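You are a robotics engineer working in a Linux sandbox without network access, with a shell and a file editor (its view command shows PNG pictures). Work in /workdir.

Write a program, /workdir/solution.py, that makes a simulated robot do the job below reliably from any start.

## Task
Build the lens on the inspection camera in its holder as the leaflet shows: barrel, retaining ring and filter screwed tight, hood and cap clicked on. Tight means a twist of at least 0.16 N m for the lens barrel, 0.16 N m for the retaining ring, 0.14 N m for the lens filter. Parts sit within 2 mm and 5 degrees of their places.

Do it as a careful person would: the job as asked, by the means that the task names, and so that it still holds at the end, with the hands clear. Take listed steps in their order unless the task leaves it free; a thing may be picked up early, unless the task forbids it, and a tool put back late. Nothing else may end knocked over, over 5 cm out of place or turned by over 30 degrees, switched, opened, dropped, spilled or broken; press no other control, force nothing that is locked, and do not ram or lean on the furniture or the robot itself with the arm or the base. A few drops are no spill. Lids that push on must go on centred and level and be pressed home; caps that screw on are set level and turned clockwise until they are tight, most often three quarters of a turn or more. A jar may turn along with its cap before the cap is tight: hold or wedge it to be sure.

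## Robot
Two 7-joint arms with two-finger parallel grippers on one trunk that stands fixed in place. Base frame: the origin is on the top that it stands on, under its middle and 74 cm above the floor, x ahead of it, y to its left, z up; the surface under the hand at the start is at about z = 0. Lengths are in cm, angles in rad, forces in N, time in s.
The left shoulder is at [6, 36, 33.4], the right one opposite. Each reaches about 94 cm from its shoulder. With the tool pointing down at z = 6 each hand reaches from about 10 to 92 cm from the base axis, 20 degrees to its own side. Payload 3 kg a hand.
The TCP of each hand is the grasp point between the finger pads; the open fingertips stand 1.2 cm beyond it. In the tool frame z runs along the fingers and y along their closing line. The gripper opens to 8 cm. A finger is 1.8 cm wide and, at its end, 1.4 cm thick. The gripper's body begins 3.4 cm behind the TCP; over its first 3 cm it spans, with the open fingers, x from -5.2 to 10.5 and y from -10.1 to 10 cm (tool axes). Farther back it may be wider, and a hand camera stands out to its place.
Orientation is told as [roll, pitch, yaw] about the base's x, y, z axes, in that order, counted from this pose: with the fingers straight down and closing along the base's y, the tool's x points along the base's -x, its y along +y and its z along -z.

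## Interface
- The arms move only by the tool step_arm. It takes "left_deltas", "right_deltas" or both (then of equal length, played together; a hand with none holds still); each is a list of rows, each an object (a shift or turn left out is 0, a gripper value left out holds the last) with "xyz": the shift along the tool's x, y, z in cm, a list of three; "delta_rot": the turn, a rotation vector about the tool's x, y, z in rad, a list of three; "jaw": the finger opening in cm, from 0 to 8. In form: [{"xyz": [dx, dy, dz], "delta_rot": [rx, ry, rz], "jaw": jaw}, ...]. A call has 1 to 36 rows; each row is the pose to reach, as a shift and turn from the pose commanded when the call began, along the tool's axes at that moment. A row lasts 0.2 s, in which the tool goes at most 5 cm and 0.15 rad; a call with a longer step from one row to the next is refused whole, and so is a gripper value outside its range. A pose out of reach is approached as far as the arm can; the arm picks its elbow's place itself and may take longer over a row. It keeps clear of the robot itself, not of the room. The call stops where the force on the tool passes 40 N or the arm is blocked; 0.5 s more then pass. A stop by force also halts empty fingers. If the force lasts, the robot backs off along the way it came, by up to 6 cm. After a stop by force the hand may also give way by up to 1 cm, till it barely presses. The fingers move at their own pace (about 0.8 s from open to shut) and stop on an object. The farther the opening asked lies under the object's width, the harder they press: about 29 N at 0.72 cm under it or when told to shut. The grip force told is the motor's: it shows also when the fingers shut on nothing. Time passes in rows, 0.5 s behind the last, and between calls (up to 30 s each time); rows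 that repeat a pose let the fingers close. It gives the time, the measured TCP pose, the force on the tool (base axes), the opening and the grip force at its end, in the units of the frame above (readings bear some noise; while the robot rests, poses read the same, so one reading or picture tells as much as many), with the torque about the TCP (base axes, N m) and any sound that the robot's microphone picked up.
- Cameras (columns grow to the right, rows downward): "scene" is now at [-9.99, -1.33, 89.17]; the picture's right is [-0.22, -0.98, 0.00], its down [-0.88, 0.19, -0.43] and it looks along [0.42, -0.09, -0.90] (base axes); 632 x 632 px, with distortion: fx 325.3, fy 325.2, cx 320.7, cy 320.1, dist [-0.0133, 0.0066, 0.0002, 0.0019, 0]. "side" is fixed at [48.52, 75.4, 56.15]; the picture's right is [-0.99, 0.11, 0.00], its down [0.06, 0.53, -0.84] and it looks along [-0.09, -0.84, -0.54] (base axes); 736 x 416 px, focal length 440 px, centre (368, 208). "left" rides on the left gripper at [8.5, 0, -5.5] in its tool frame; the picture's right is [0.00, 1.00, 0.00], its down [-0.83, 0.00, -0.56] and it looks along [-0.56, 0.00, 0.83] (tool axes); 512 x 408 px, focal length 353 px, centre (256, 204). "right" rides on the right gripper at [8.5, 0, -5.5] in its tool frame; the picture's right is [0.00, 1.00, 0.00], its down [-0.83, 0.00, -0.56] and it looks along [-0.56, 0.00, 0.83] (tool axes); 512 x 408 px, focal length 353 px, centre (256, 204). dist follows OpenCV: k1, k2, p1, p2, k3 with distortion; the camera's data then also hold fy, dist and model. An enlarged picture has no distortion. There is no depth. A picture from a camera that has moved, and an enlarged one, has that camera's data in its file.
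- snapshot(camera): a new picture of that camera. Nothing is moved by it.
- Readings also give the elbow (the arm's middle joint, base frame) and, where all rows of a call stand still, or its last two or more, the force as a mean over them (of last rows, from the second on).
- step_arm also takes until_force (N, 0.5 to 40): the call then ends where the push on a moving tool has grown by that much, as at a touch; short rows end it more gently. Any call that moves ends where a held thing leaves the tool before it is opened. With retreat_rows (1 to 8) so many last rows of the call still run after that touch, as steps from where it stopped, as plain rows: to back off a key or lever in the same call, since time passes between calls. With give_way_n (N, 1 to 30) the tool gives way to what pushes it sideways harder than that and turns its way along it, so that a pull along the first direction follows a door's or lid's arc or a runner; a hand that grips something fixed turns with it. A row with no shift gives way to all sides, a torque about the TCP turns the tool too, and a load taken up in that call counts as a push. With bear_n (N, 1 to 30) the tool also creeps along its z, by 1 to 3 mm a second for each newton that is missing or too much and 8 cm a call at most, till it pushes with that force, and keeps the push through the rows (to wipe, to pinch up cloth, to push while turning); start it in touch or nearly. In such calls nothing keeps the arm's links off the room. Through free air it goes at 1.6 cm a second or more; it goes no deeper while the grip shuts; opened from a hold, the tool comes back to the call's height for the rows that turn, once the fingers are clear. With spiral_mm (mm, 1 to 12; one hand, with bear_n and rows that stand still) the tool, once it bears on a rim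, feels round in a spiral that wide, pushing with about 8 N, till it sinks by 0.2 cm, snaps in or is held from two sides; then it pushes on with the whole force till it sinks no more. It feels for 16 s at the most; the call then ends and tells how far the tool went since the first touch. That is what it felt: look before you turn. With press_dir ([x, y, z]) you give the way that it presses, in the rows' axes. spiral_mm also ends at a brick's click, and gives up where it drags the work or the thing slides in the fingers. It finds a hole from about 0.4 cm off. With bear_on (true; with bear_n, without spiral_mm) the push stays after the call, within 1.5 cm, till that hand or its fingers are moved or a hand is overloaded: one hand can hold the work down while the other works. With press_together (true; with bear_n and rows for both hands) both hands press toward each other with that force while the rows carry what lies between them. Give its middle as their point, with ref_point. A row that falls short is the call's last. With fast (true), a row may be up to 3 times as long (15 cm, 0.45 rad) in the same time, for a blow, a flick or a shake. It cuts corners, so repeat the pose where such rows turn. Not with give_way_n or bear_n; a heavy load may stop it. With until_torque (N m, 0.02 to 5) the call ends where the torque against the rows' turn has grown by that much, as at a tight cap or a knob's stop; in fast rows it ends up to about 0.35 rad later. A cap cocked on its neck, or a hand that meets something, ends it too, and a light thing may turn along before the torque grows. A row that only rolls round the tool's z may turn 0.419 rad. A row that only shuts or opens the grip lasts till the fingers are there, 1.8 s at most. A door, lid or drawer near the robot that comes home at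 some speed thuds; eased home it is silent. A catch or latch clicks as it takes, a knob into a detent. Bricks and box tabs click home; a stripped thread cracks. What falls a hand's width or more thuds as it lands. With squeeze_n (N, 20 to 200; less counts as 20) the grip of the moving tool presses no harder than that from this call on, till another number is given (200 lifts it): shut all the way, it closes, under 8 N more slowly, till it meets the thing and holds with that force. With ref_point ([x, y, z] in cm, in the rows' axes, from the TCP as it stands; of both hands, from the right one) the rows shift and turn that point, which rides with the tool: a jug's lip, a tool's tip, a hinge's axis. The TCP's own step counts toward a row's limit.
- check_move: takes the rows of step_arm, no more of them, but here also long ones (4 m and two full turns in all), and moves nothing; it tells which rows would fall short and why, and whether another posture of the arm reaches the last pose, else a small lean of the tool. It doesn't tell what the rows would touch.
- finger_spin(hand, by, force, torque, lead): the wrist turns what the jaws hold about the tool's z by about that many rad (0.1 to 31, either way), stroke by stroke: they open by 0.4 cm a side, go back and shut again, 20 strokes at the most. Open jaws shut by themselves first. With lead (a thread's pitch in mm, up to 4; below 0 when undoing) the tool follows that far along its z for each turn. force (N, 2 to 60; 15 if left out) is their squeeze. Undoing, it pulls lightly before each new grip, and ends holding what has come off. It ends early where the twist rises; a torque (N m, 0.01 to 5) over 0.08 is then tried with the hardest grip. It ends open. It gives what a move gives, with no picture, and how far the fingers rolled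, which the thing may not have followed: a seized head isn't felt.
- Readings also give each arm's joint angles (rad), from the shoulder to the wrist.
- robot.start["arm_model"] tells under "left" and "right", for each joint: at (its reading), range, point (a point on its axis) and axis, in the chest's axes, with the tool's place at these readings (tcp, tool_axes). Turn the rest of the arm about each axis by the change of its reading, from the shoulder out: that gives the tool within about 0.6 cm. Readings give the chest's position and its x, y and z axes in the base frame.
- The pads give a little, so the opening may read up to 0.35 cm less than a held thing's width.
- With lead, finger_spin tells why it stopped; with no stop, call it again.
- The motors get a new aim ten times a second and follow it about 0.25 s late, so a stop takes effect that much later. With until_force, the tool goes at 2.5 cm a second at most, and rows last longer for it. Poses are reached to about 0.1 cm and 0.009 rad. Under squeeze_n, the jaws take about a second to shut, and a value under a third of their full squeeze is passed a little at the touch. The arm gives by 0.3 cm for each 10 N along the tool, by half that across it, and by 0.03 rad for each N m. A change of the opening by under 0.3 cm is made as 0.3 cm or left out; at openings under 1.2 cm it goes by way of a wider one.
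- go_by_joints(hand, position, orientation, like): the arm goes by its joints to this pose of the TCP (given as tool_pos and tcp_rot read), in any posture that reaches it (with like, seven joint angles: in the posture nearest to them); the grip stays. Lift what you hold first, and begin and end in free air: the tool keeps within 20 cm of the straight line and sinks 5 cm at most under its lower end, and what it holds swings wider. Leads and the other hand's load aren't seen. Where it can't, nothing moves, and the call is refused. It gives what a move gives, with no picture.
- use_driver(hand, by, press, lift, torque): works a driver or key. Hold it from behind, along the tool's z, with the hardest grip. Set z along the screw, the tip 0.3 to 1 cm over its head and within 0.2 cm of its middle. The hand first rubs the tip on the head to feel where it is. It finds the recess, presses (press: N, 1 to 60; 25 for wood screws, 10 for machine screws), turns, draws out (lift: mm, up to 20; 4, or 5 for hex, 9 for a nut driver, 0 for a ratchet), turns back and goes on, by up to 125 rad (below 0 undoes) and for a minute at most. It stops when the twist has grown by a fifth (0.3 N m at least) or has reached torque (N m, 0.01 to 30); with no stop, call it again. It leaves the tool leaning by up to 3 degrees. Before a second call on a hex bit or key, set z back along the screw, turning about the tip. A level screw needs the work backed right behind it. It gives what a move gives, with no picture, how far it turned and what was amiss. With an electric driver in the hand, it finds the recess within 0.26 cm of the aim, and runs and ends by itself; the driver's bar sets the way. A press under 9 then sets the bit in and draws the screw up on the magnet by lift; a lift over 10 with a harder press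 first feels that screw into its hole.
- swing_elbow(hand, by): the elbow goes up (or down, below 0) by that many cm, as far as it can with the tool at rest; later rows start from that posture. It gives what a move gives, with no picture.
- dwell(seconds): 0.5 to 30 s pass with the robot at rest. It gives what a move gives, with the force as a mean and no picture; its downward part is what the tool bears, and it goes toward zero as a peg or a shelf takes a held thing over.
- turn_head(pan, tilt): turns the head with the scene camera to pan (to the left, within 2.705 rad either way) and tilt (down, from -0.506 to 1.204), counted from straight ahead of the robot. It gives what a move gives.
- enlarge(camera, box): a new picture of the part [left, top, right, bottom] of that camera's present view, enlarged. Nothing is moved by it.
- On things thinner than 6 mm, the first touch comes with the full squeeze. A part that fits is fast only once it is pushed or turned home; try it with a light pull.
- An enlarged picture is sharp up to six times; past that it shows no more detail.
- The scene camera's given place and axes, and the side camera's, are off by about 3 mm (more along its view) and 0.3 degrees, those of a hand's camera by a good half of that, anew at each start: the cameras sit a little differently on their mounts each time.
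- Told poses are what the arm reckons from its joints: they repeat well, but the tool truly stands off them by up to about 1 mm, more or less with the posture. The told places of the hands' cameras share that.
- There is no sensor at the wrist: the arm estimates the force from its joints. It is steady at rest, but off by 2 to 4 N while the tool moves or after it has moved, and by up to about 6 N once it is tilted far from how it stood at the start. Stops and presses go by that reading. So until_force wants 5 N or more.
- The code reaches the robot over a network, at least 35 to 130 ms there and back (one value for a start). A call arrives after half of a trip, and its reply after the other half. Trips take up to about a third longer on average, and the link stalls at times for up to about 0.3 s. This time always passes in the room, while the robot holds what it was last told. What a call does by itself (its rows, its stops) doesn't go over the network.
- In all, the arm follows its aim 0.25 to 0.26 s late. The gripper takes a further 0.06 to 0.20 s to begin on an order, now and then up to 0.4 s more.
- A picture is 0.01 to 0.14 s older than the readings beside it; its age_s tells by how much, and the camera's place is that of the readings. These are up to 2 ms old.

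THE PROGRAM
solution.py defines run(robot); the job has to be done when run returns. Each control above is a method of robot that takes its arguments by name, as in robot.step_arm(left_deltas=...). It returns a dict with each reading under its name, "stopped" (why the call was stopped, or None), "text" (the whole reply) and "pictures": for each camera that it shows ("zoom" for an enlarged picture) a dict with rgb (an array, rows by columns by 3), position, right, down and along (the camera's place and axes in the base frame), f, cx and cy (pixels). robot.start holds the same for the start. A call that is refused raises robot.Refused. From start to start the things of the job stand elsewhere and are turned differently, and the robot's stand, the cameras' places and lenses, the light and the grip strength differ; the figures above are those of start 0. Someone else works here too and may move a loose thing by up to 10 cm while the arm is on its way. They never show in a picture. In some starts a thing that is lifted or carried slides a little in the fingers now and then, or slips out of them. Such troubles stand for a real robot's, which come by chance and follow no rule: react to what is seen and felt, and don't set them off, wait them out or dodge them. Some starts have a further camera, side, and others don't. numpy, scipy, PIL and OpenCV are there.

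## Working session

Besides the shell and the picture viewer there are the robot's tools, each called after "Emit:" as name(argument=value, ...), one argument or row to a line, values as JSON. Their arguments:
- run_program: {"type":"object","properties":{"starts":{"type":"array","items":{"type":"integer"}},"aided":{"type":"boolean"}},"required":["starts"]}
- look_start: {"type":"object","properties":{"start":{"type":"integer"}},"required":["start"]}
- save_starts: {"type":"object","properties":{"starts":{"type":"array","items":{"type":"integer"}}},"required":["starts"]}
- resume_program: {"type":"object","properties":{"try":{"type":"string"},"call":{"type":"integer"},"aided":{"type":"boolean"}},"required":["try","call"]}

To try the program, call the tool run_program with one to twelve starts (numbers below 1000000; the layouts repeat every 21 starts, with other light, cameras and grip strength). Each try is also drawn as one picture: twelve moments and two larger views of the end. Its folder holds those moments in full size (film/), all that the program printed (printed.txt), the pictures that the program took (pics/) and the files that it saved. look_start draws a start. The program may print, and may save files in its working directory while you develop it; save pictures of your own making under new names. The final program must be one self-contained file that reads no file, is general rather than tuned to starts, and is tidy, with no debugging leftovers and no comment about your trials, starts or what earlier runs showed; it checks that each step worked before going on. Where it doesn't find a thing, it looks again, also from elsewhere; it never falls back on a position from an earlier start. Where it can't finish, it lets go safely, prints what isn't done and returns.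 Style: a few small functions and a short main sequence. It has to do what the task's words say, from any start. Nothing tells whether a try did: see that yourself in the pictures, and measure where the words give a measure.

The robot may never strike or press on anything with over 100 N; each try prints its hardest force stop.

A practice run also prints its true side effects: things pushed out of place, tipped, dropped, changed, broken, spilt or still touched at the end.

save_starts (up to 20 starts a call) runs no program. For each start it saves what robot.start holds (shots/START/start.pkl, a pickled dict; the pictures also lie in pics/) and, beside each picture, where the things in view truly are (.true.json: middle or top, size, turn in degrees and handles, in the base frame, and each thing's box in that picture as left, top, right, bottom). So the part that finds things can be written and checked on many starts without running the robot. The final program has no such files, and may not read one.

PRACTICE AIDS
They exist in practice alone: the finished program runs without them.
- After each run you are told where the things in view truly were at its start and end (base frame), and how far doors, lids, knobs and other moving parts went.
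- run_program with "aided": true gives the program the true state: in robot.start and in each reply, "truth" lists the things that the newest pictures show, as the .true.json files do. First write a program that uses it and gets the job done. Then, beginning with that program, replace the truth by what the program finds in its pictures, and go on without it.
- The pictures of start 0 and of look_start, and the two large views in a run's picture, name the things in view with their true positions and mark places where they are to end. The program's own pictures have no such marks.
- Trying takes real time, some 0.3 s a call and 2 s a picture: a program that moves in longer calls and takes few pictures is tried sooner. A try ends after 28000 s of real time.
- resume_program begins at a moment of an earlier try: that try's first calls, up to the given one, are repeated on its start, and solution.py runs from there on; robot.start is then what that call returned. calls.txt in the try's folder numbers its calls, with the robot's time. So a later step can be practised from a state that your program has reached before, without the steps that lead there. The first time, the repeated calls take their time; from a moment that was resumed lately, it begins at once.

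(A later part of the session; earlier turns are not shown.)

```bash
cd /workdir && ls && ls src dev runs && wc -l src/*.py && cat src/a_head.py src/b_parts.py
```

```text
dev
out
pics
runs
shots
solution.py
src
start0
dev:
cal0.py
data.py
devhead.py
e1.py
e2.py
e3.py
fake.py
fit0.py
lib0.py
mkD.py
mont.py
orth0.py
shape0.py
showD.py
t1.py
t2.py
t3.py
t4.py
t5.py
truth.pkl
util.py

runs:
003_start0
004_start0
005_start0
006_start15
006_start18
007_start13
008_start17
009_start20
010_start0
010_start1
010_start10
010_start11
010_start2
010_start3
010_start4
010_start5
010_start6
010_start7
010_start8
010_start9
011_start1
011_start13
011_start16
011_start2
011_start3
011_start5
011_start6
011_start9

src:
a_head.py
b_parts.py
c_vision.py
d_bench.py
e_arm.py
f_plan.py
g_job.py
   66 src/a_head.py
   77 src/b_parts.py
  193 src/c_vision.py
  139 src/d_bench.py
  225 src/e_arm.py
   96 src/f_plan.py
   48 src/g_job.py
  844 total
"""Builds the lens on the inspection camera, part by part in the leaflet's order.

Lengths are in cm and angles in rad, in the base frame. Every part is a solid of revolution: it is
found and measured by fitting the outline of its cross-section to the hand cameras' pictures.
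"""
import itertools
import math
from dataclasses import dataclass, replace
from functools import cached_property

import cv2
import numpy as np
from scipy.ndimage import maximum_filter
from scipy.optimize import least_squares, linear_sum_assignment
from scipy.spatial.transform import Rotation

UP = np.array([0.0, 0.0, 1.0])
deg = math.radians


class Trouble(Exception):
    """A step did not work."""


# ---------------------------------------------------------------- geometry

def unit(v):
    v = np.asarray(v, float)
    return v / (np.linalg.norm(v, axis=-1, keepdims=True) + 1e-12)


def turn(rotvec):
    return cv2.Rodrigues(np.asarray(rotvec, float))[0]


def rotvec(R):
    return Rotation.from_matrix(R).as_rotvec()


def heading(yaw):
    return np.array([math.cos(yaw), math.sin(yaw), 0.0])


def tool_axes(yaw, tilt=0.0):
    """Fingers down and closing level; a positive tilt lifts the hand's camera side."""
    return turn(yaw * UP) @ turn([0, tilt, 0]) @ np.diag([-1.0, 1.0, -1.0])


def axes_about(axis):
    x = unit(np.cross([0, 1, 0] if abs(axis[1]) < 0.9 else [1, 0, 0], axis))
    return np.stack([x, np.cross(axis, x), axis], 1)


def grid(*values):
    return np.stack(np.meshgrid(*values, indexing="ij"), -1).reshape(-1, len(values))


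def span(reach, step):
    n = math.ceil(reach / step)
    return np.arange(-n, n + 1) * step


def apart(a, b):
    return math.hypot(a[0] - b[0], a[1] - b[1])




# ---------------------------------------------------------------- the parts

@dataclass(eq=False)
class Part:
    name: str
    profile: list                   # the cross-section's corners (radius, height), anticlockwise
    colour: tuple
    seat: float = 0.0               # height of its foot once built in
    grip: float = 0.6               # height of the fingertips over its foot
    joint: str = "set"              # or "screw" or "click"
    patch: tuple = None             # radius, height and colour of a second colour on it
    foot: np.ndarray = None
    axis: np.ndarray = None
    among: tuple = ()               # other parts that may hide some of it

    def __post_init__(self):
        self.profile = np.array(self.profile, float)
        self.radius, self.height = self.profile.max(0)

    @property
    def middle(self):
        return self.foot + self.axis * self.height / 2

    @property
    def top(self):
        return self.foot + self.axis * self.height

    @property
    def depth(self):
        """How far under its middle its lowest point is."""
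        r, z = self.profile.T
        return max(r * math.hypot(*self.axis[:2]) + (self.height / 2 - z) * self.axis[2])

    def at(self, foot, axis=UP):
        return replace(self, foot=foot, axis=axis)

    def resting(self, place, axis=UP):
        return self.at(place + self.at(place, axis).depth * UP - axis * self.height / 2, axis)


def cell(height, bore):
    return [(bore, 0), (1.1, 0), (1.2, 0.1), (1.2, 0.4), (1.65, 0.4), (1.7, 0.45), (1.7, height - 0.05),
            (1.65, height), (1.33, height), (1.24, height - 0.09), (1.24, height - 0.45), (bore, height - 0.45)]


def ring(height, *band):
    return [(2.1, 0), (2.35, 0), *band, (2.35, height - 0.04), (2.31, height), (2.14, height), (2.1, height - 0.04)]


BLACK, SILVER = (30, 30, 32), (190, 190, 192)
MOUNT = Part("camera's mount", [(1.24, 0), (1.75, 0), (1.75, 0.54), (1.69, 0.6), (1.32, 0.6), (1.24, 0.52)],
             SILVER, 4.6, patch=(2.15, 0, (70, 85, 110)))
PARTS = [
    Part("rear lens cell", cell(1.4, 1.08), (150, 30, 25), 4.8),
    Part("short spacer", cell(1.2, 0.95), (200, 160, 50), 5.8),
    Part("second lens cell", cell(1.6, 1.08), (50, 110, 200), 6.6),
    Part("aperture stop", cell(1.3, 0.38), BLACK, 7.8),
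    Part("third lens cell", cell(1.4, 1.08), (30, 120, 60), 8.7),
    Part("long spacer", cell(1.8, 0.95), SILVER, 9.7),
    Part("front lens cell", cell(1.6, 1.08), (140, 70, 200), 11.1),
    Part("lens barrel", [(1.8, 0), (2.4, 0), (2.4, 0.85), (2.04, 0.85), (2.04, 8.2), (1.8, 8.2)],
         BLACK, 4.6, 6.0, "screw", (2.04, 7.85, SILVER)),
    Part("iris ring", ring(1.4, (2.4, 0.08), (2.4, 0.58), (2.35, 0.6)), BLACK, 5.45, 0.7),
    Part("scale ring", ring(1.2), SILVER, 6.85, 0.5),
    Part("focus ring", ring(3.6, (2.41, 0.3), (2.41, 3.3), (2.35, 3.32)), BLACK, 8.05, 1.8),
    Part("retaining ring", [(2.1, 0), (2.35, 0), (2.39, 0.7), (2.39, 1.35), (2.33, 1.45), (2.04, 1.45), (2.04, 2),
                            (1.75, 2), (1.75, 1.2), (1.36, 1.2), (1.36, 0.7), (2.1, 0.7)],
         (200, 110, 30), 12.1, 0.5, "screw"),
    Part("lens filter", [(2.1, 0), (2.38, 0), (2.38, 0.86), (2.33, 0.9), (2.03, 0.9), (2.03, 1.4), (1.8, 1.4),
                         (1.8, 0.6), (2.1, 0.6)], SILVER, 13.55, 0.25, "screw", (0.6, 1.0, (50, 10, 25))),
    Part("lens hood", [(2.09, 0), (2.4, 0), (2.4, 0.7), (2.7, 1.3), (2.7, 2.6), (2.52, 2.6), (2.52, 1.3), (2.09, 0.7)],
         BLACK, 14.45, 1.4, "click"),
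    Part("dust cap", [(0, 0), (2.47, 0), (2.47, 0.65), (2.67, 0.65), (2.67, 1.3), (0, 1.3)],
         (235, 195, 60), 16.4, 0.75, "click"),
]
```

```bash
cd /workdir && cat src/c_vision.py
```

```text
# ---------------------------------------------------------------- pictures

def sample(image, pixels):
    """The image's values at these pixels."""
    flat = pixels.reshape(-1, 2).astype(np.float32) - 0.5
    padded = np.pad(flat, ((0, 512 - len(flat) % 512), (0, 0))).reshape(-1, 512, 2)
    values = cv2.remap(image, padded, None, cv2.INTER_LINEAR, borderMode=cv2.BORDER_REPLICATE)
    return values.reshape(-1, 3)[:len(flat)].reshape(*pixels.shape[:-1], 3)


def edge_field(image, blur, faint):
    """Per pixel: the edge's direction as a vector of twice its angle, and its strength, from 0 to 1."""
    gx, gy = (cv2.Sobel(image, -1, *d, scale=1 / 8) for d in ((1, 0), (0, 1)))
    field = np.stack([gx * gx - gy * gy, 2 * gx * gy, gx * gx + gy * gy], -1).sum(2)
    field = cv2.GaussianBlur(field, (0, 0), blur)
    return field / (field[..., 2:] + faint ** 2)


@dataclass
class Picture:
    position: np.ndarray
    axes: np.ndarray                # columns: right, down, along
    f: float
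    centre: tuple
    rgb: np.ndarray = None

    @cached_property
    def tones(self):
        return cv2.GaussianBlur(np.log(self.rgb.astype(np.float32) + 25), (0, 0), 0.7)

    @cached_property
    def edges(self):
        return edge_field(self.tones, 0.5, 0.06)

    def corrected(self, error):
        """The picture with its camera shifted and turned along its own axes."""
        return replace(self, position=self.position + self.axes @ error[:3], axes=self.axes @ turn(error[3:]))

    def reduced(self, by):
        rgb = cv2.resize(self.rgb, None, fx=by, fy=by, interpolation=cv2.INTER_AREA)
        return replace(self, f=self.f * by, centre=np.multiply(self.centre, by), rgb=rgb)

    def project(self, points):
        local = (points - self.position) @ self.axes
        return self.f * local[..., :2] / np.maximum(local[..., 2:], 0.1) + self.centre

    def scale(self, point):
        """Pixels per cm there."""
        return self.f / max((point - self.position) @ self.axes[:, 2], 0.1)

    def shows(self, points):
        """Which points lie in the picture and not behind the open fingers."""
        pixels = self.project(points)
        across, down = np.moveaxis((pixels - self.centre) / self.f, -1, 0)
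        inside = (pixels > 2).all(-1) & (pixels < np.array(self.rgb.shape[1::-1]) - 2).all(-1)
        return inside & ((down < 0.27) | (abs(across) < 0.37))

    def colours(self, points):
        """The tones at these points; not a number where they are not seen."""
        return np.where(self.shows(points)[..., None], sample(self.tones, self.project(points)), np.nan)

    def normals(self, points, tangents):
        along = unit(self.project(points + 0.01 * tangents) - self.project(points))
        return along[:, ::-1] * [1, -1]

    def support(self, points, tangents, shifts):
        """How well a line's points lie on edges of their direction, for each shift of the line."""
        nx, ny = self.normals(points, tangents).T
        field = sample(self.edges, self.project(points + shifts[:, None]))
        return (field[..., 0] * (nx * nx - ny * ny) + field[..., 1] * 2 * nx * ny).mean(1)

    def nearest_edges(self, points, tangents, reach):
        """For each point of a line: the edge's pixel beside it, the normal there and a weight."""
        pixels, normals = self.project(points), self.normals(points, tangents)
        steps = span(reach + 1, 0.5)
        rays = pixels[:, None] + steps[:, None] * normals[:, None]
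        tones = np.mean([sample(self.tones, rays + k * normals[:, None, ::-1] * [1, -1]) for k in range(-2, 3)], 0)
        rise = np.linalg.norm(tones[:, 2:] - tones[:, :-2], axis=2)
        before, here, after, steps = rise[:, :-2], rise[:, 1:-1], rise[:, 2:], steps[2:-2]
        peaks = (here > before) & (here >= after)
        best = np.arange(len(points)), np.argmax(peaks * np.sqrt(here) * np.exp(-(steps / reach) ** 2), 1)
        fine = (before - after) / np.minimum(before - 2 * here + after, -1e-9)
        offsets = steps[best[1]] + 0.25 * np.clip(fine[best], -1, 1)
        return pixels + offsets[:, None] * normals, normals, peaks[best] * np.minimum(here[best] / 0.06, 1)


# ---------------------------------------------------------------- seeing a part

def facets(part):
    """The cross-section's sides and their outward normals."""
    sides = np.roll(part.profile, -1, 0) - part.profile
    return sides, unit(sides[:, ::-1] * [1, -1])


def revolve(part, sections, angles):
    """Vectors (radius, height) of the cross-section turned about the part's axis."""
    local = np.stack([sections[:, 0] * np.cos(angles), sections[:, 0] * np.sin(angles), sections[:, 1]], 1)
    return local @ axes_about(part.axis).T


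def unhidden(part, points, eye):
    """Which points neither the part nor those around it hide."""
    rays = points[:, None] + unit(eye - points)[:, None] * np.linspace(0.2, 3, 50)[:, None] ** 2
    seen = np.ones(len(points), bool)
    for solid in (part, *part.among):
        body = np.zeros((900, 300), np.uint8)
        cv2.fillPoly(body, [np.round(solid.profile * 100).astype(np.int32) + [0, 5]], 1)
        x, y, z = np.moveaxis((rays - solid.foot) @ axes_about(solid.axis) * 100, -1, 0)
        cells = np.clip(z + 5.5, 0, 899).astype(int), np.minimum(np.hypot(x, y) + 0.5, 299).astype(int)
        seen &= ~cv2.erode(body, np.ones((3, 3)))[cells].any(1)
    return seen


def outline(part, eye, n):
    """Points and tangents of the part's contours as seen from there, n to a circle."""
    sides, normals = facets(part)
    x, y, z = (eye - part.foot) @ axes_about(part.axis)
    angles = np.linspace(0, math.tau, n, endpoint=False)
    lines = []
    for (r, h), side, before, normal in zip(part.profile, sides, np.roll(normals, 1, 0), normals):
        sight = np.stack([x * np.cos(angles) + y * np.sin(angles) - r, np.full(n, z - h)], 1)
        if r > 0 and before[0] * normal[1] > before[1] * normal[0]:
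            lines += [(r, h, a, 1, 0, a + math.pi / 2) for a in angles[(sight @ before) * (sight @ normal) < 0]]
        grazing = (normal[0] * r + normal[1] * (h - z)) / (normal[0] * math.hypot(x, y) + 1e-9)
        if normal[0] > 0.5 and abs(grazing) < 1:
            count = int(np.linalg.norm(side) * n / 12)
            for k, way in itertools.product(range(count), (1, -1)):
                a = math.atan2(y, x) + way * math.acos(grazing)
                lines.append((*((r, h) + side * (k + 0.5) / count), a, *unit(side), a))
    lines = np.array(lines)
    points, tangents = part.foot + revolve(part, lines[:, :2], lines[:, 2]), revolve(part, lines[:, 3:5], lines[:, 5])
    seen = unhidden(part, points, eye)
    return points[seen], tangents[seen]


def colour_match(part, picture):
    """How like the part's colours the picture is where the part would be, from 0 to 1."""
    sides, normals = facets(part)
    skin = np.array([(*(corner + side * k), *normal) for corner, side, normal in zip(part.profile, sides, normals)
                     for k in np.linspace(0, 1, round(np.linalg.norm(side) / 0.2) + 2)[1:-1]])
    skin, angles = np.repeat(skin, 16, 0), np.tile(np.arange(16) * math.tau / 16, len(skin))
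    upward = revolve(part, skin[:, 2:], angles)[:, 2] > 0.85
    areas = [(part.foot + revolve(part, skin[upward, :2], angles[upward]), part.colour)]
    if part.patch:
        areas.append((part.foot + revolve(part, np.tile(part.patch[:2], (16, 1)), angles[:16]), part.patch[2]))
    match = 1.0
    for points, colour in areas:
        points = points[unhidden(part, points, picture.position)]
        if len(points):
            miss = np.median(sample(picture.tones, picture.project(points)), 0) - np.log(np.add(colour, 25))
            match /= 1 + (miss.mean() / 0.7) ** 4 + (np.linalg.norm(miss - miss.mean()) / 0.35) ** 4
    return match


def search(part, picture, shifts):
    """The part at the best of these shifts, and how well its outline lies on edges there."""
    fit = picture.support(*outline(part, picture.position, 32), shifts)
    return part.at(part.foot + shifts[fit.argmax()], part.axis), fit.max()


def refine(part, picture, rise=0.001, lean=0.001, reaches=(0.2, 0.1, 0.05)):
    """The part fitted to the picture's edges, free to rise and lean by about so much, and how well it fits."""
    slack = np.array([0.3, 0.3, rise, lean, lean, 0.1])
    scale = picture.scale(part.middle)
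    blur = max(0.8, 0.02 * scale)
    for reach in reaches:
        points, tangents = outline(part, picture.position, 100)
        edges, normals, weights = picture.nearest_edges(points, tangents, max(reach * scale, 2))
        weights *= ((edges > 3) & (edges < np.array(picture.rgb.shape[1::-1]) - 3)).all(1)
        miss = ((picture.project(points) - edges) * normals).sum(1) / blur
        pull = np.stack([((picture.project(points + d) - picture.project(points)) * normals).sum(1)
                         for d in np.eye(3) * 0.001], 1) / (0.001 * blur)
        J = np.hstack([pull, np.cross(points - part.middle, pull)]) * slack
        step = np.zeros(6)
        for tolerance in np.geomspace(max(reach * scale / blur / 2, 1), 1, 6):
            weighted = J.T * weights / (1 + ((miss + J @ step) / tolerance) ** 2) ** 2 / 10
            step = -np.linalg.solve(weighted @ J + np.eye(6), weighted @ miss)
        axis = turn(step[3:] * slack[3:]) @ part.axis
        part = part.at(part.middle + step[:3] * slack[:3] - axis * part.height / 2, axis)
    return part, np.mean(weights * np.exp(-(miss + J @ step) ** 2))


def recognise(guesses, picture, shifts, **freedom):
    """The best of these guesses at a part's pose fitted to the picture, and a score from 0 to 1."""
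    coarse = picture.reduced(min(1, 13 / picture.scale(guesses[0].middle)))
    best = guesses[0], 0.0
    for guess, fit in sorted((search(guess, coarse, shifts) for guess in guesses), key=lambda found: -found[1])[:4]:
        if fit > 0.2 and colour_match(guess, picture) > 0.1:
            guess, fit = refine(guess, picture, **freedom)
            best = max(best, (guess, fit * colour_match(guess, picture)), key=lambda found: found[1])
    return best
```

```bash
cd /workdir && cat src/d_bench.py
```

```text
# ---------------------------------------------------------------- the bench

@dataclass
class Block:
    """A box whose edges along its z are rounded; with no width it is a cylinder."""
    middle: np.ndarray
    axes: np.ndarray
    half: tuple
    rounding: float = 0.0

    def distance(self, points):
        x, y, z = np.moveaxis(abs((points - self.middle) @ self.axes) - self.half, -1, 0)
        side = np.hypot(np.maximum(x, 0), np.maximum(y, 0)) + np.minimum(np.maximum(x, y), 0) - self.rounding
        return np.hypot(np.maximum(side, 0), np.maximum(z, 0)) + np.minimum(np.maximum(side, z), 0)


def upright(x, y, yaw, half_x, half_y, top, rounding=0.0):
    return Block(np.array([x, y, 0]), turn(yaw * UP), (half_x, half_y, top), rounding)


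TRAY_FLOOR, TRAY_RIM, RIM_WIDTH = 0.8, 1.7, 1.3
LEAFLET_WIDTH, LEAFLET_LENGTH, LEAFLET_LEAN, LEAFLET_DEPTH = 42.0, 29.7, deg(26.5), 19.3
PIXEL = 0.2                                 # of views from the top


def top_view(z):
    xs, ys = np.arange(-4, 72, PIXEL), np.arange(-76, 76, PIXEL)
    return grid(xs, ys, [z]).reshape(len(xs), len(ys), 3)


def find_edge(pictures, side):
    """How far to this side the bench's top goes."""
    xs, ys = np.arange(4, 63, 1.0), np.arange(44, 80, 0.25)
    points = grid(xs, side * ys, [0]).reshape(len(xs), len(ys), 3)
    steps = np.ma.masked_invalid([p.colours(points + [0, 1, 0]) - p.colours(points - [0, 1, 0]) for p in pictures])
    steps = np.linalg.norm(np.ma.median(np.ma.median(steps, 0), 0).filled(0), axis=1)
    return side * (ys[np.argmax(steps > 0.8 * steps.max())] - 0.7)


def find_leaflet(pictures):
    """The middle of its lower edge and its heading, from the paper's bright border."""
    up = np.array([math.sin(LEAFLET_LEAN), 0, math.cos(LEAFLET_LEAN)])
    border = [([0, y, 0], -up) for y in np.linspace(-0.47, 0.47, 16) * LEAFLET_WIDTH]
    border += [(s * up + [0, way * LEAFLET_WIDTH / 2, 0], [0, way, 0]) for s in range(1, 16, 2) for way in (1, -1)]
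    points, outward = np.moveaxis(np.array(border), 1, 0)
    best, reach = np.array([48.0, 0.0, 0.0]), np.array([16, 28, 0.25])
    for step in (1.0, 0.2):
        poses = best + grid(span(reach[0], step), span(reach[1], step), span(reach[2], step / 20))
        turned = Rotation.from_rotvec(poses[:, 2:] * UP).as_matrix().transpose(0, 2, 1)
        inside, outside = ((points + way * step * outward) @ turned + poses[:, None] * [1, 1, 0] for way in (-1, 1))
        rise = sum(np.nan_to_num(np.clip((p.colours(inside) - p.colours(outside))[..., 0], -0.3, 0.3)) for p in pictures)
        best, reach = poses[rise.sum(1).argmax()], np.array([1.2, 1.2, 0.06])
    return best


def find_trays(pictures, limits):
    """The outer rectangles of the reddish trays."""
    points = top_view(TRAY_RIM)
    redness = np.fmin.reduce([picture.colours(points) @ [1, -1, 0] for picture in pictures])
    mask = (redness > 0.3) & (limits[0] < points[..., 1]) & (points[..., 1] < limits[1])
    trays = []
    for contour in cv2.findContours(mask.astype(np.uint8), cv2.RETR_EXTERNAL, cv2.CHAIN_APPROX_NONE)[0]:
        if cv2.contourArea(contour) * PIXEL ** 2 > 150:
            rim = points[contour[:, 0, 1], contour[:, 0, 0]]
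            middle, size, yaw = cv2.minAreaRect(rim[:, :2].astype(np.float32))
            fit = least_squares(lambda v: upright(*v, 99).distance(rim) + PIXEL / 2,
                                [*middle, deg(yaw), size[0] / 2, size[1] / 2], loss="cauchy", f_scale=0.15)
            trays.append(upright(*fit.x, TRAY_RIM))
    return trays


def find_spots(picture):
    """Places where edges of all directions lie close together."""
    points = top_view(1.5)
    tones = picture.colours(points)
    seen = cv2.erode(np.isfinite(tones[..., 0]).astype(np.uint8), np.ones((7, 7)))
    field = cv2.GaussianBlur(edge_field(np.nan_to_num(tones), 0.7, 0.15) * seen[..., None], (0, 0), 1.8 / PIXEL)
    busy = field[..., 2] - np.hypot(field[..., 0], field[..., 1])
    peaks = (busy == maximum_filter(busy, 15)) & (busy > 0.06) & (cv2.erode(seen, np.ones((29, 29))) > 0)
    return points[peaks][np.argsort(-busy[peaks])]


class Bench:
    """What stands where."""

    def __init__(self):
        self.parts = [replace(part) for part in PARTS]
        self.mount, self.built, self.trays = replace(MOUNT), [], []
        self.limits = [-52.0, 52.0]
        self.fixtures = [upright(-3, 0, 0, 0, 0, 14, 6.5), upright(-8, 0, 0, 3, 0, 90, 3)]
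        for y in (-36, 36):
            self.fixtures += [upright(6, y, 0, 0, 0, 28, 7.2), upright(-1, y, 0, 6, 2, 9, 7.5)]
        self.leaflet = [upright(90, 0, 0, 48, 200, 27)]

    def learn(self, pictures):
        self.limits = [find_edge(pictures, side) for side in (-1, 1)]
        self.trays = find_trays(pictures, self.limits)
        x, y, yaw = find_leaflet(pictures)
        axes = turn(yaw * UP) @ turn([0, LEAFLET_LEAN, 0])
        self.leaflet = [Block([x, y, 0] + axes[:, 0] * 6.5, axes, (7, LEAFLET_WIDTH / 2 + 0.5, LEAFLET_LENGTH + 0.5)),
                        upright(x + LEAFLET_DEPTH + 20, 0, 0, 20, 200, 200)]

    def floor(self, points):
        """The points moved onto the mat or the tray under them."""
        points = points * [1, 1, 0]
        within = sum((tray.distance(points) < -RIM_WIDTH / 2 for tray in self.trays), 0 * points[..., 0])
        return points + np.multiply.outer(within * TRAY_FLOOR, UP)

    def furniture(self):
        walls = [upright(0, y + np.sign(y) * 20, 0, 200, 20, 200) for y in self.limits]
        return self.fixtures + self.leaflet + walls

    def obstacles(self, but=()):
        blocks = self.furniture()
        for tray, way in itertools.product(self.trays, (1, -1)):
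            for along in np.eye(3)[:2]:
                middle = tray.middle + tray.axes @ (way * along * tray.half - way * along * RIM_WIDTH / 2)
                blocks.append(Block(middle, tray.axes, np.where(along, RIM_WIDTH / 2, tray.half)))
        if self.mount.foot is not None:
            blocks += [upright(*self.mount.foot[:2], 0, 0, 0, top, r) for r, top in ((6.3, 0.8), (4.7, 2.3), (3.6, 5.2))]
        return blocks + [Block(part.middle, axes_about(part.axis), (0, 0, part.height / 2), part.radius)
                         for part in self.parts if part.foot is not None and part not in but]

    def clearance(self, balls, but=()):
        """How far balls (x, y, z, radius) stay from everything, as the least over their last axis."""
        points, radii = balls[..., :3], balls[..., 3]
        free = np.min([block.distance(points) for block in self.obstacles(but)], 0)
        return (np.where(points[..., 2] - radii < self.floor(points)[..., 2] + 0.12, -1, free) - radii).min(-1)

    def guess(self, part, spot, picture, tumbled):
        """The part as it best fits the picture around this spot, and how well it does."""
        lying = [heading(yaw) for yaw in np.arange(36) * deg(10)]
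        axes = [UP] + (lying if tumbled or part.height > 2 * part.radius else []) + ([-UP] if tumbled else [])
        reach = span(max(part.radius, part.height / 2) + 0.5, 0.15)
        shifts = self.floor(spot + grid(reach, reach, [0])) - spot * [1, 1, 0]
        ground = spot * [1, 1, 0] + UP * (part.seat if part is self.mount else 0)
        return recognise([part.resting(ground, axis) for axis in axes], picture, shifts, lean=0.001)
```

```bash
cd /workdir && cat src/e_arm.py
```

```text
# ---------------------------------------------------------------- arms

CAMERA_PLACE = np.array([8.5, 0.0, -5.5])
CAMERA_AXES = turn([0, -0.5974, 0]) @ np.array([[0.0, -1.0, 0.0], [1.0, 0.0, 0.0], [0.0, 0.0, 1.0]])
TIP = 1.0                                   # the fingertips' end beyond the TCP
TWIST_RANGE = (deg(-200), deg(105))         # of the hand against the line from the shoulder
PALM = 3.4                                  # the gripper's body behind it


def hand_balls(jaw):
    """Points of the hand in the tool's frame, each with the room that it needs."""
    fingers = [(x, way * (jaw / 2 + y * thick), z, 0) for x in (-0.9, 0, 0.9) for y in (0, 0.5, 1) for way in (1, -1)
               for z, thick in ((TIP, 1.4), (0, 1.45), (-1, 1.8), (-2.2, 2.4))]
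    body = [(x, y, z, 0.5) for y in np.linspace(-10.3, 10.3, 11) for x, z in ((-2.2, -PALM), (2.2, -PALM), (-3, -8), (3, -8))]
    boxes = grid([-5.3, 7.5, 11], [-1.7, 1.7], [-9.3, -4.8], [0.6])
    return np.array([*fingers, *body, *boxes, (5, 0, -7, 2.2), (0, 7, -13, 3.5), (0, -7, -13, 3.5)])


def placed(balls, p, R):
    return np.column_stack([p + balls[:, :3] @ R.T, balls[:, 3]])


def line(start, end, step=3.0):
    """Poses after start up to end, on a straight line."""
    (p0, R0), (p, R) = start, end
    w = rotvec(R0.T @ R)
    n = math.ceil(max(np.linalg.norm(p - p0) / step, np.linalg.norm(w) / 0.14, 1))
    return [(p0 + (p - p0) * k / n, R0 @ turn(w * k / n)) for k in range(1, n + 1)]


def raised(pose, by):
    return pose[0] + by * UP, pose[1]


class Arm:
    """One arm with its gripper and hand camera."""

    def __init__(self, robot, name, readings):
        self.robot, self.name, self.readings = robot, name, readings
        self.side = 1 if name == "left" else -1
        model = robot.start["arm_model"][name]
        self.model = {key: np.array(value) for key, value in model.items()}
        self.chest = np.array(robot.start["chest position"])
        self.shoulder = self.model["point"][0] + self.chest
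        self.camera_error = np.zeros(6)
        self.offsets = [np.zeros(3)]
        self.aim = self.pose()
        self.load = None                    # what it holds, posed in the tool's frame
        p = self.shoulder * [1, 1, 0] + [43, -self.side * 3, 37]
        self.home = p, self.facing(p)

    def read(self, what):
        return self.readings[f"{self.name}_{what}"]

    def pose(self):
        R = Rotation.from_euler("xyz", self.read("tcp_rot")).as_matrix() @ tool_axes(0)
        return self.read("tool_pos") + np.median(self.offsets[-5:], 0), R

    def call(self, control, **arguments):
        reply = getattr(self.robot, control)(**arguments)
        self.readings.update(reply)
        return reply

    # -- pictures

    def picture(self, point=None, radius=None):
        """The whole view, or the enlarged surroundings of a point."""
        if point is None:
            told = self.robot.snapshot(camera=self.name)["pictures"][self.name]
        else:
            view = self.view(*self.pose())
            half = np.clip(view.scale(point) * radius, 20, 204) * np.array([512 / 408, 1])
            middle = np.clip(view.project(point), half, [512, 408] - half)
            box = [int(round(v)) for v in (*(middle - half), *(middle + half))]
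            told = self.robot.enlarge(camera=self.name, box=box)["pictures"]["zoom"]
        axes = np.stack([told["right"], told["down"], told["along"]], 1)
        tcp = told["position"] - axes @ CAMERA_AXES.T @ CAMERA_PLACE
        self.offsets.append(tcp - self.read("tool_pos"))
        picture = Picture(np.array(told["position"]), axes, told["f"], (told["cx"], told["cy"]), told["rgb"])
        return picture.corrected(self.camera_error)

    def view(self, p, R):
        """The camera as it would stand at this pose of the tool."""
        return Picture(p + R @ CAMERA_PLACE, R @ CAMERA_AXES, 353.0, (256, 204)).corrected(self.camera_error)

    # -- kinematics

    def bearing(self, p):
        return math.atan2(p[1] - self.shoulder[1], p[0] - self.shoulder[0])

    def facing(self, p, twist=0.0, tilt=0.0):
        """The tool's axes at p; with no twist the camera is on the shoulder's side."""
        return tool_axes(self.bearing(p) + self.side * twist, tilt)

    def twist_and_tilt(self, p, R):
        twist = self.side * (math.atan2(-R[0, 1], R[1, 1]) - self.bearing(p))
        cut = sum(TWIST_RANGE) / 2 - math.pi
        return (twist - cut) % math.tau + cut, math.atan2(R[2, 0], -R[2, 2])

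    def may_reach(self, p, R):
        """A quick test, from where the wrist would be."""
        flange = p - 21 * R[:, 2]
        return 23 < apart(flange, self.shoulder) and np.linalg.norm(flange - self.shoulder) < 80

    def chain(self, joints):
        """The joints' places and axes and the tool's pose at these joint angles."""
        R, t, places, axes = np.eye(3), self.chest, [], []
        for axis, place, angle in zip(self.model["axis"], self.model["point"], joints - self.model["at"]):
            places.append(R @ place + t)
            axes.append(R @ axis)
            R = R @ turn(axis * angle)
            t = places[-1] - R @ place
        return np.array(places), np.array(axes), R @ self.model["tcp"] + t, R @ self.model["tool_axes"].T

    def postures(self, path, joints=None, elbow_up=False):
        """The joint angles along a path, or None where it leaves the arm's reach."""
        free = np.arange(7) != 2 if elbow_up else np.ones(7)
        joints = free * (self.read("joint angles") if joints is None else joints)
        result = []
        for p, R in path:
            for _ in range(8):
                places, axes, tcp, tool = self.chain(joints)
                error = np.r_[(p - tcp) / 100, cv2.Rodrigues(R @ tool.T)[0].ravel()]
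                if np.linalg.norm(error) < 0.002:
                    break
                J = np.r_[np.cross(axes, tcp - places).T / 100, axes.T] * free
                joints = joints + J.T @ np.linalg.solve(J @ J.T + 1e-4 * np.eye(6), error)
                joints = np.clip(joints, self.model["range"][:, 0] + 0.02, self.model["range"][:, 1] - 0.02)
            else:
                return None
            result.append(joints)
        return result

    def link_balls(self, joints):
        """Balls that hold the arm from its elbow to the hand."""
        places, axes, tcp, R = self.chain(joints)
        elbow, wrist, forearm, inward = places[3], places[4], -self.side * axes[4], -self.side * axes[5]
        return np.array([(*middle, radius) for middle, radius in (
            (elbow + 5.5 * axes[3], 6), (elbow - 5.5 * axes[3], 6), (wrist - 34 * forearm, 6), (wrist - 25 * forearm, 6),
            (wrist - 14 * forearm + 7 * inward, 5), (wrist + 7.5 * inward, 6), (wrist, 5.7),
            (tcp - 13 * R[:, 2], 5), (tcp - 19 * R[:, 2], 5.5), (tcp - 25 * R[:, 2], 5.5))])

    def sweep(self, start, end):
        """Poses from start to end that keep off the arm's base and within the wrist's range."""
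        ends = np.array([[*p, *self.twist_and_tilt(p, R), apart(p, self.shoulder)] for p, R in (start, end)])
        change = ends[1] - ends[0]
        swing = abs(change[3] + self.side * (self.bearing(end[0]) - self.bearing(start[0])))
        n = math.ceil(max(np.linalg.norm(change[:3]) / 3, math.hypot(swing, change[4]) / 0.11, 1))
        path = []
        for *p, twist, tilt, radius in np.linspace(*ends, n + 1)[1:-1]:
            p = p + heading(self.bearing(p)) * max(0, min(radius, 30) - apart(p, self.shoulder))
            path.append((p, self.facing(p, twist, tilt)))
        return path + [end]

    # -- moves

    def rows(self, path):
        p0, R0 = self.aim
        return [{"xyz": list(R0.T @ (p - p0)), "delta_rot": list(rotvec(R0.T @ R))} for p, R in path]

    def allows(self, path):
        """Whether the arm reaches the whole path without meeting the robot itself."""
        path = path[::-1][::math.ceil(len(path) / 36)][::-1]
        return "short" not in self.robot.check_move(**{f"{self.name}_deltas": self.rows(path)})["text"]

    def follow(self, path, step=4.5, jaw=None, **options):
        """Goes along a path; returns why it was stopped, if it was."""
        dense = [pose for start, end in zip([self.aim, *path], path) for pose in line(start, end, step)]
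        for first in range(0, len(dense), 36):
            part = dense[first:first + 36]
            rows = self.rows(part)
            if jaw is not None:
                rows[0]["jaw"] = jaw
            stopped = self.call("step_arm", **{f"{self.name}_deltas": rows}, **options)["stopped"]
            self.settle(None if stopped else part[-1])
            if stopped:
                return stopped
        return None

    def settle(self, aim=None):
        """Keeps track of the commanded pose, which the measured one follows only roughly."""
        p, R = self.pose()
        if aim is None or np.linalg.norm(p - aim[0]) > 0.3:
            self.aim = p, R
        else:
            self.aim = aim[0] + 0.3 * (p - aim[0]), turn(0.3 * rotvec(R @ aim[1].T)) @ aim[1]

    def go(self, path, **options):
        """Goes along a path through free air and checks that it arrived."""
        stopped = self.follow(path, **options)
        if stopped or np.linalg.norm(self.pose()[0] - path[-1][0]) > 0.5:
            raise Trouble(f"the {self.name} hand did not arrive: {stopped or 'out of reach'}")

    def rise(self, by, **options):
        self.go([raised(self.aim, by)], step=2, **options)

    def grip(self, jaw, **options):
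        self.follow([self.aim], jaw=jaw, **options)

    def raise_elbow(self):
        """Brings the elbow, which drifts aside over many moves, back to the top."""
        posture = self.postures([self.aim], elbow_up=True)
        if posture and 0.08 < abs(posture[0] - self.read("joint angles")).max() < 0.9:
            self.call("go_by_joints", hand=self.name, position=list(self.read("tool_pos")),
                      orientation=list(self.read("tcp_rot")), like=list(posture[0]))
            self.settle()

    # -- the load

    def hold(self, part):
        """Notes where the part sits in the hand."""
        p, R = self.pose()
        self.load = part.at(R.T @ (part.foot - p), R.T @ part.axis)

    def carried(self):
        p, R = self.pose()
        return self.load.at(p + R @ self.load.foot, R @ self.load.axis)

    def bringing(self, foot, R):
        """The tool's pose with these axes that brings the load's foot there."""
        return foot - R @ self.load.foot, R

    def righted(self, R, axis=UP):
        """The axes nearest to R that give the load this axis."""
        return Rotation.align_vectors([axis], [R @ self.load.axis])[0].as_matrix() @ R
```

```bash
cd /workdir && cat src/f_plan.py src/g_job.py dev/devhead.py dev/e3.py dev/data.py dev/fake.py
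```

```text
# ---------------------------------------------------------------- planning

def part_balls(part):
    rims = np.repeat([[part.radius, z] for z in (0, part.height / 2, part.height)], 8, 0)
    return np.column_stack([part.foot + revolve(part, rims, np.arange(24) * math.tau / 8), np.zeros(24)])


def standing(part):
    return part.axis[2] > 0.9


def grasp(part, yaw, tilt):
    """The tool's pose on the part; of a lying part, yaw counts from its axis."""
    reach = TIP * math.cos(tilt) + 0.9 * abs(math.sin(tilt))
    if abs(part.axis[2]) < 0.7:
        along = max(part.height / 2, part.height - 2)
        return part.foot + along * part.axis, tool_axes(yaw + math.atan2(part.axis[1], part.axis[0]), tilt)
    under_palm = part.height - (PALM - 0.6 - part.radius * abs(math.sin(tilt))) / math.cos(tilt)
    height = max(reach + (min(part.grip, 0.3) if tilt else part.grip), under_palm)
    return part.middle + (height - part.height / 2) * UP, tool_axes(yaw, tilt)


def looking(pose):
    """The pose from which the hand's camera has this grasp's place in the middle of its view."""
    return raised((pose[0] - 6 * pose[1][:, 2], pose[1]), 1.5)


class Planner:
    """Finds grasps, places and paths at which the whole arm is clear of the bench and the other arm."""

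    def __init__(self, bench, arms):
        self.bench, self.resting = bench, {}
        for arm, other in (arms, arms[::-1]):
            joints = other.postures(other.sweep(other.aim, other.home), elbow_up=True)[-1]
            hand = np.array([(0, 0, -1, 5.5), (0, 7, -6, 5), (0, -7, -6, 5), (8, 0, -7, 4.5), (-3, 0, -7, 4)])
            self.resting[arm] = np.r_[other.link_balls(joints), placed(hand, *other.home)]

    def hand_room(self, arm, poses, jaw, but=()):
        balls = np.r_[hand_balls(jaw), part_balls(arm.load)] if arm.load else hand_balls(jaw)
        return self.bench.clearance(np.array([placed(balls, *pose) for pose in poses]), but)

    def link_room(self, arm, postures):
        balls, other = np.array([arm.link_balls(joints) for joints in postures]), self.resting[arm]
        between = np.linalg.norm(balls[:, :, None, :3] - other[:, :3], axis=-1) - balls[:, :, None, 3] - other[:, 3]
        return np.minimum(self.bench.clearance(balls), between.min((1, 2)) - 2)

    def route(self, arm, goal, jaw, then=()):
        """The lowest clear path to the goal from which the arm also reaches the poses after it, or None."""
        lowest = min(arm.aim[0][2], goal[0][2])
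        for height in [lowest] + [h for h in (10, 15, 21, 28, 36) if h > lowest + 2]:
            up, over = (raised(pose, max(0, height - pose[0][2])) for pose in (arm.aim, goal))
            path = [arm.aim, *line(arm.aim, up), up, *arm.sweep(up, over), over, *line(over, goal)]
            room = self.hand_room(arm, path, jaw)
            if room[-1] < 0:
                return None
            if room.min() < min(1.5, room[0], room[-1]) - 0.1:
                continue
            postures = arm.postures(path + list(then))
            if postures is None:
                return None
            room = self.link_room(arm, postures)
            if room.min() > min(0, room[0] - 0.3) and room[-1] > 0:
                return path if arm.allows(path + list(then)) else None
        return None

    def picks(self, arms, part, last_used):
        """Ways to take the part, the best first, as (arm, yaw, tilt, jaw)."""
        if abs(part.axis[2]) > 0.7:
            ways = [(yaw, tilt, tilt and 3 + tilt / 20) for yaw in range(0, 360, 10) for tilt in (0, 15, 30, 40, 50)]
        else:
            ways = [(0, 45, 0), (0, 52, 0.5)] + [(yaw, tilt, 3 + tilt / 20) for yaw in (0, 180) for tilt in (0, 15, 30, 40, 50)]
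        choices = []
        for spare in (1.4, 0.7):
            jaw = 2 * part.radius + spare
            poses = [grasp(part, deg(yaw), deg(tilt)) for yaw, tilt, _ in ways]
            rooms = np.min([self.hand_room(arms[0], [raised(pose, by) for pose in poses], jaw, [part])
                            for by in (0, 2.5, 5)], 0)
            for arm, ((yaw, tilt, cost), pose, room) in itertools.product(arms, zip(ways, poses, rooms)):
                twist = arm.twist_and_tilt(*pose)[0]
                if room > 0.1 and TWIST_RANGE[0] < twist < TWIST_RANGE[1] and arm.may_reach(*pose):
                    cost += 2.5 * max(0, 0.9 - room) - spare + abs(twist) / 5 + apart(pose[0], arm.shoulder) / 40
                    choices.append((cost + 0.2 * (arm is not last_used), (arm, deg(yaw), deg(tilt), jaw)))
        return [choice for _, choice in sorted(choices, key=lambda choice: choice[0])]

    def places(self, arm, part):
        """Free places on the bench at which this arm can take the part from above, the nearest first."""
        places = self.bench.floor(grid(np.arange(10, 60, 2.0), np.arange(-56, 57, 2.0), [0]))
        room = np.min([block.distance(places + 0.5 * UP) for block in self.bench.obstacles()], 0) - part.radius
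        space = np.min([block.distance(places + 6 * UP) for block in self.bench.furniture()], 0)
        reach = np.linalg.norm((places - arm.shoulder)[:, :2], axis=1)
        good = (room > 2.3) & (space > 8) & (30 < reach) & (reach < 62)
        good &= np.linalg.norm((places - self.bench.mount.foot)[:, :2], axis=1) > 14
        cost = np.linalg.norm(places - arm.aim[0], axis=1) / 10 - np.minimum(room, 4.5)
        return places[good][np.argsort(cost[good])]


# ---------------------------------------------------------------- the job

VIEWPOINTS = ((27, 11, 0, 0), (29, 11, 0, 20), (29, 11, 0, 42), (29, 34, 0, 42), (29, 34, 0, 20), (27, 34, 0, 0),
              (33, 24, 80, 0))              # of each hand's camera: x, y to its own side, yaw, tilt


class Job:
    def __init__(self, robot):
        readings = dict(robot.start)
        self.arms = [Arm(robot, name, readings) for name in ("left", "right")]
        self.bench = Bench()
        self.planner = Planner(self.bench, self.arms)
        self.active = None

    # -- getting about

    def park(self, arm):
        if np.linalg.norm(arm.aim[0] - arm.home[0]) > 1:
            up = raised(arm.aim, max(0, 35 - arm.aim[0][2]))
            arm.go(self.planner.route(arm, arm.home, 8) or [up, up, *arm.sweep(up, arm.home)])
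            arm.raise_elbow()

    def use(self, arm):
        """Only one arm works at a time; the other waits aside."""
        self.park(self.arms[arm is self.arms[0]])
        self.active = arm

    def travel(self, arm, goal, jaw=None):
        """Goes there if there is a clear way."""
        self.use(arm)
        path = self.planner.route(arm, goal, jaw or arm.read("finger_gap"))
        if path:
            arm.go(path, jaw=jaw)
        return bool(path)

    # -- finding things

    def tour(self, arms):
        """Yields the hand cameras' pictures from all over the bench."""
        for arm in arms:
            for x, y, yaw, tilt in VIEWPOINTS:
                R = tool_axes(arm.side * deg(yaw), deg(tilt))
                if self.travel(arm, ([x, arm.side * y, 38] - R @ CAMERA_PLACE, R), 8):
                    arm.raise_elbow()
                    yield arm, arm.picture()
                else: log("no way to viewpoint", arm.name, x, y, yaw, tilt)  #dev


import pickle, time
np.set_printoptions(precision=2, suppress=True, linewidth=200)
def log(*a): print(*[round(float(v), 2) if isinstance(v, (float, np.floating)) else v for v in a], flush=True)
def plain(p): return {k: getattr(p, k) for k in ('position', 'axes', 'f', 'centre', 'rgb')}


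def run(robot):
    job=Job(robot); b=job.bench
    for a in job.arms: job.park(a)
    T={t['name']:t for t in robot.start['truth']}
    Z=[];done=[]
    W=[(a.name,p) for a,p in job.tour(job.arms)]
    b.learn([p for _,p in W])
    for a,pic in job.tour(job.arms[::-1]):
        for s in find_spots(pic):
            if min(f.distance(s) for f in b.furniture())>1 and all(apart(s,d)>2 for d in done):
                done.append(s); Z.append((a.name,s,plain(a.picture(s,7.5))))
    for a in job.arms: job.park(a); log(a.read('joint angles'))
    pickle.dump((T,[(n,plain(p)) for n,p in W],Z,None),open('D.pkl','wb')); print(len(Z))
import sys,pickle,glob,os,time
sys.path.insert(0,'/workdir/dev'); from mont import mont
import numpy as np
np.set_printoptions(precision=2,suppress=True,linewidth=170)
def src(*names):
    import types
    m=types.ModuleType('S'); sys.modules['S']=m
    code=''.join(open(f).read() for f in sorted(glob.glob('/workdir/src/*.py')) if not names or os.path.basename(f)[0] in names)
    open('/tmp/S.py','w').write(code); exec(compile(code,'/tmp/S.py','exec'),m.__dict__); return m
def surveys(S,pat='*'):
    for f in sorted(glob.glob(f'/workdir/runs/{pat}/D.pkl')):
        D=pickle.load(open(f,'rb'))
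        if len(D)!=4: continue
        yield f.split('/')[-2],D[0],[S.Picture(*[w[k] for k in('position','axes','f','centre','rgb')]) for _,w in D[1]]
def dots(pic,P,im=None,col=(0,255,0),k=1):
    import cv2
    if im is None: im=cv2.resize((255*(pic.rgb[:,:,::-1]/255.)**.7).astype('u1'),None,fx=k,fy=k,interpolation=cv2.INTER_CUBIC)
    for u,v in pic.project(np.array(P))*k:
        if 0<=u<im.shape[1] and 0<=v<im.shape[0]: im[int(v),max(0,int(u)-1):int(u)+1]=col
    return im
from data import *
class Fake:
    def __init__(s,n): s.start=pickle.load(open(f'/workdir/shots/{n}/start.pkl','rb'))
```

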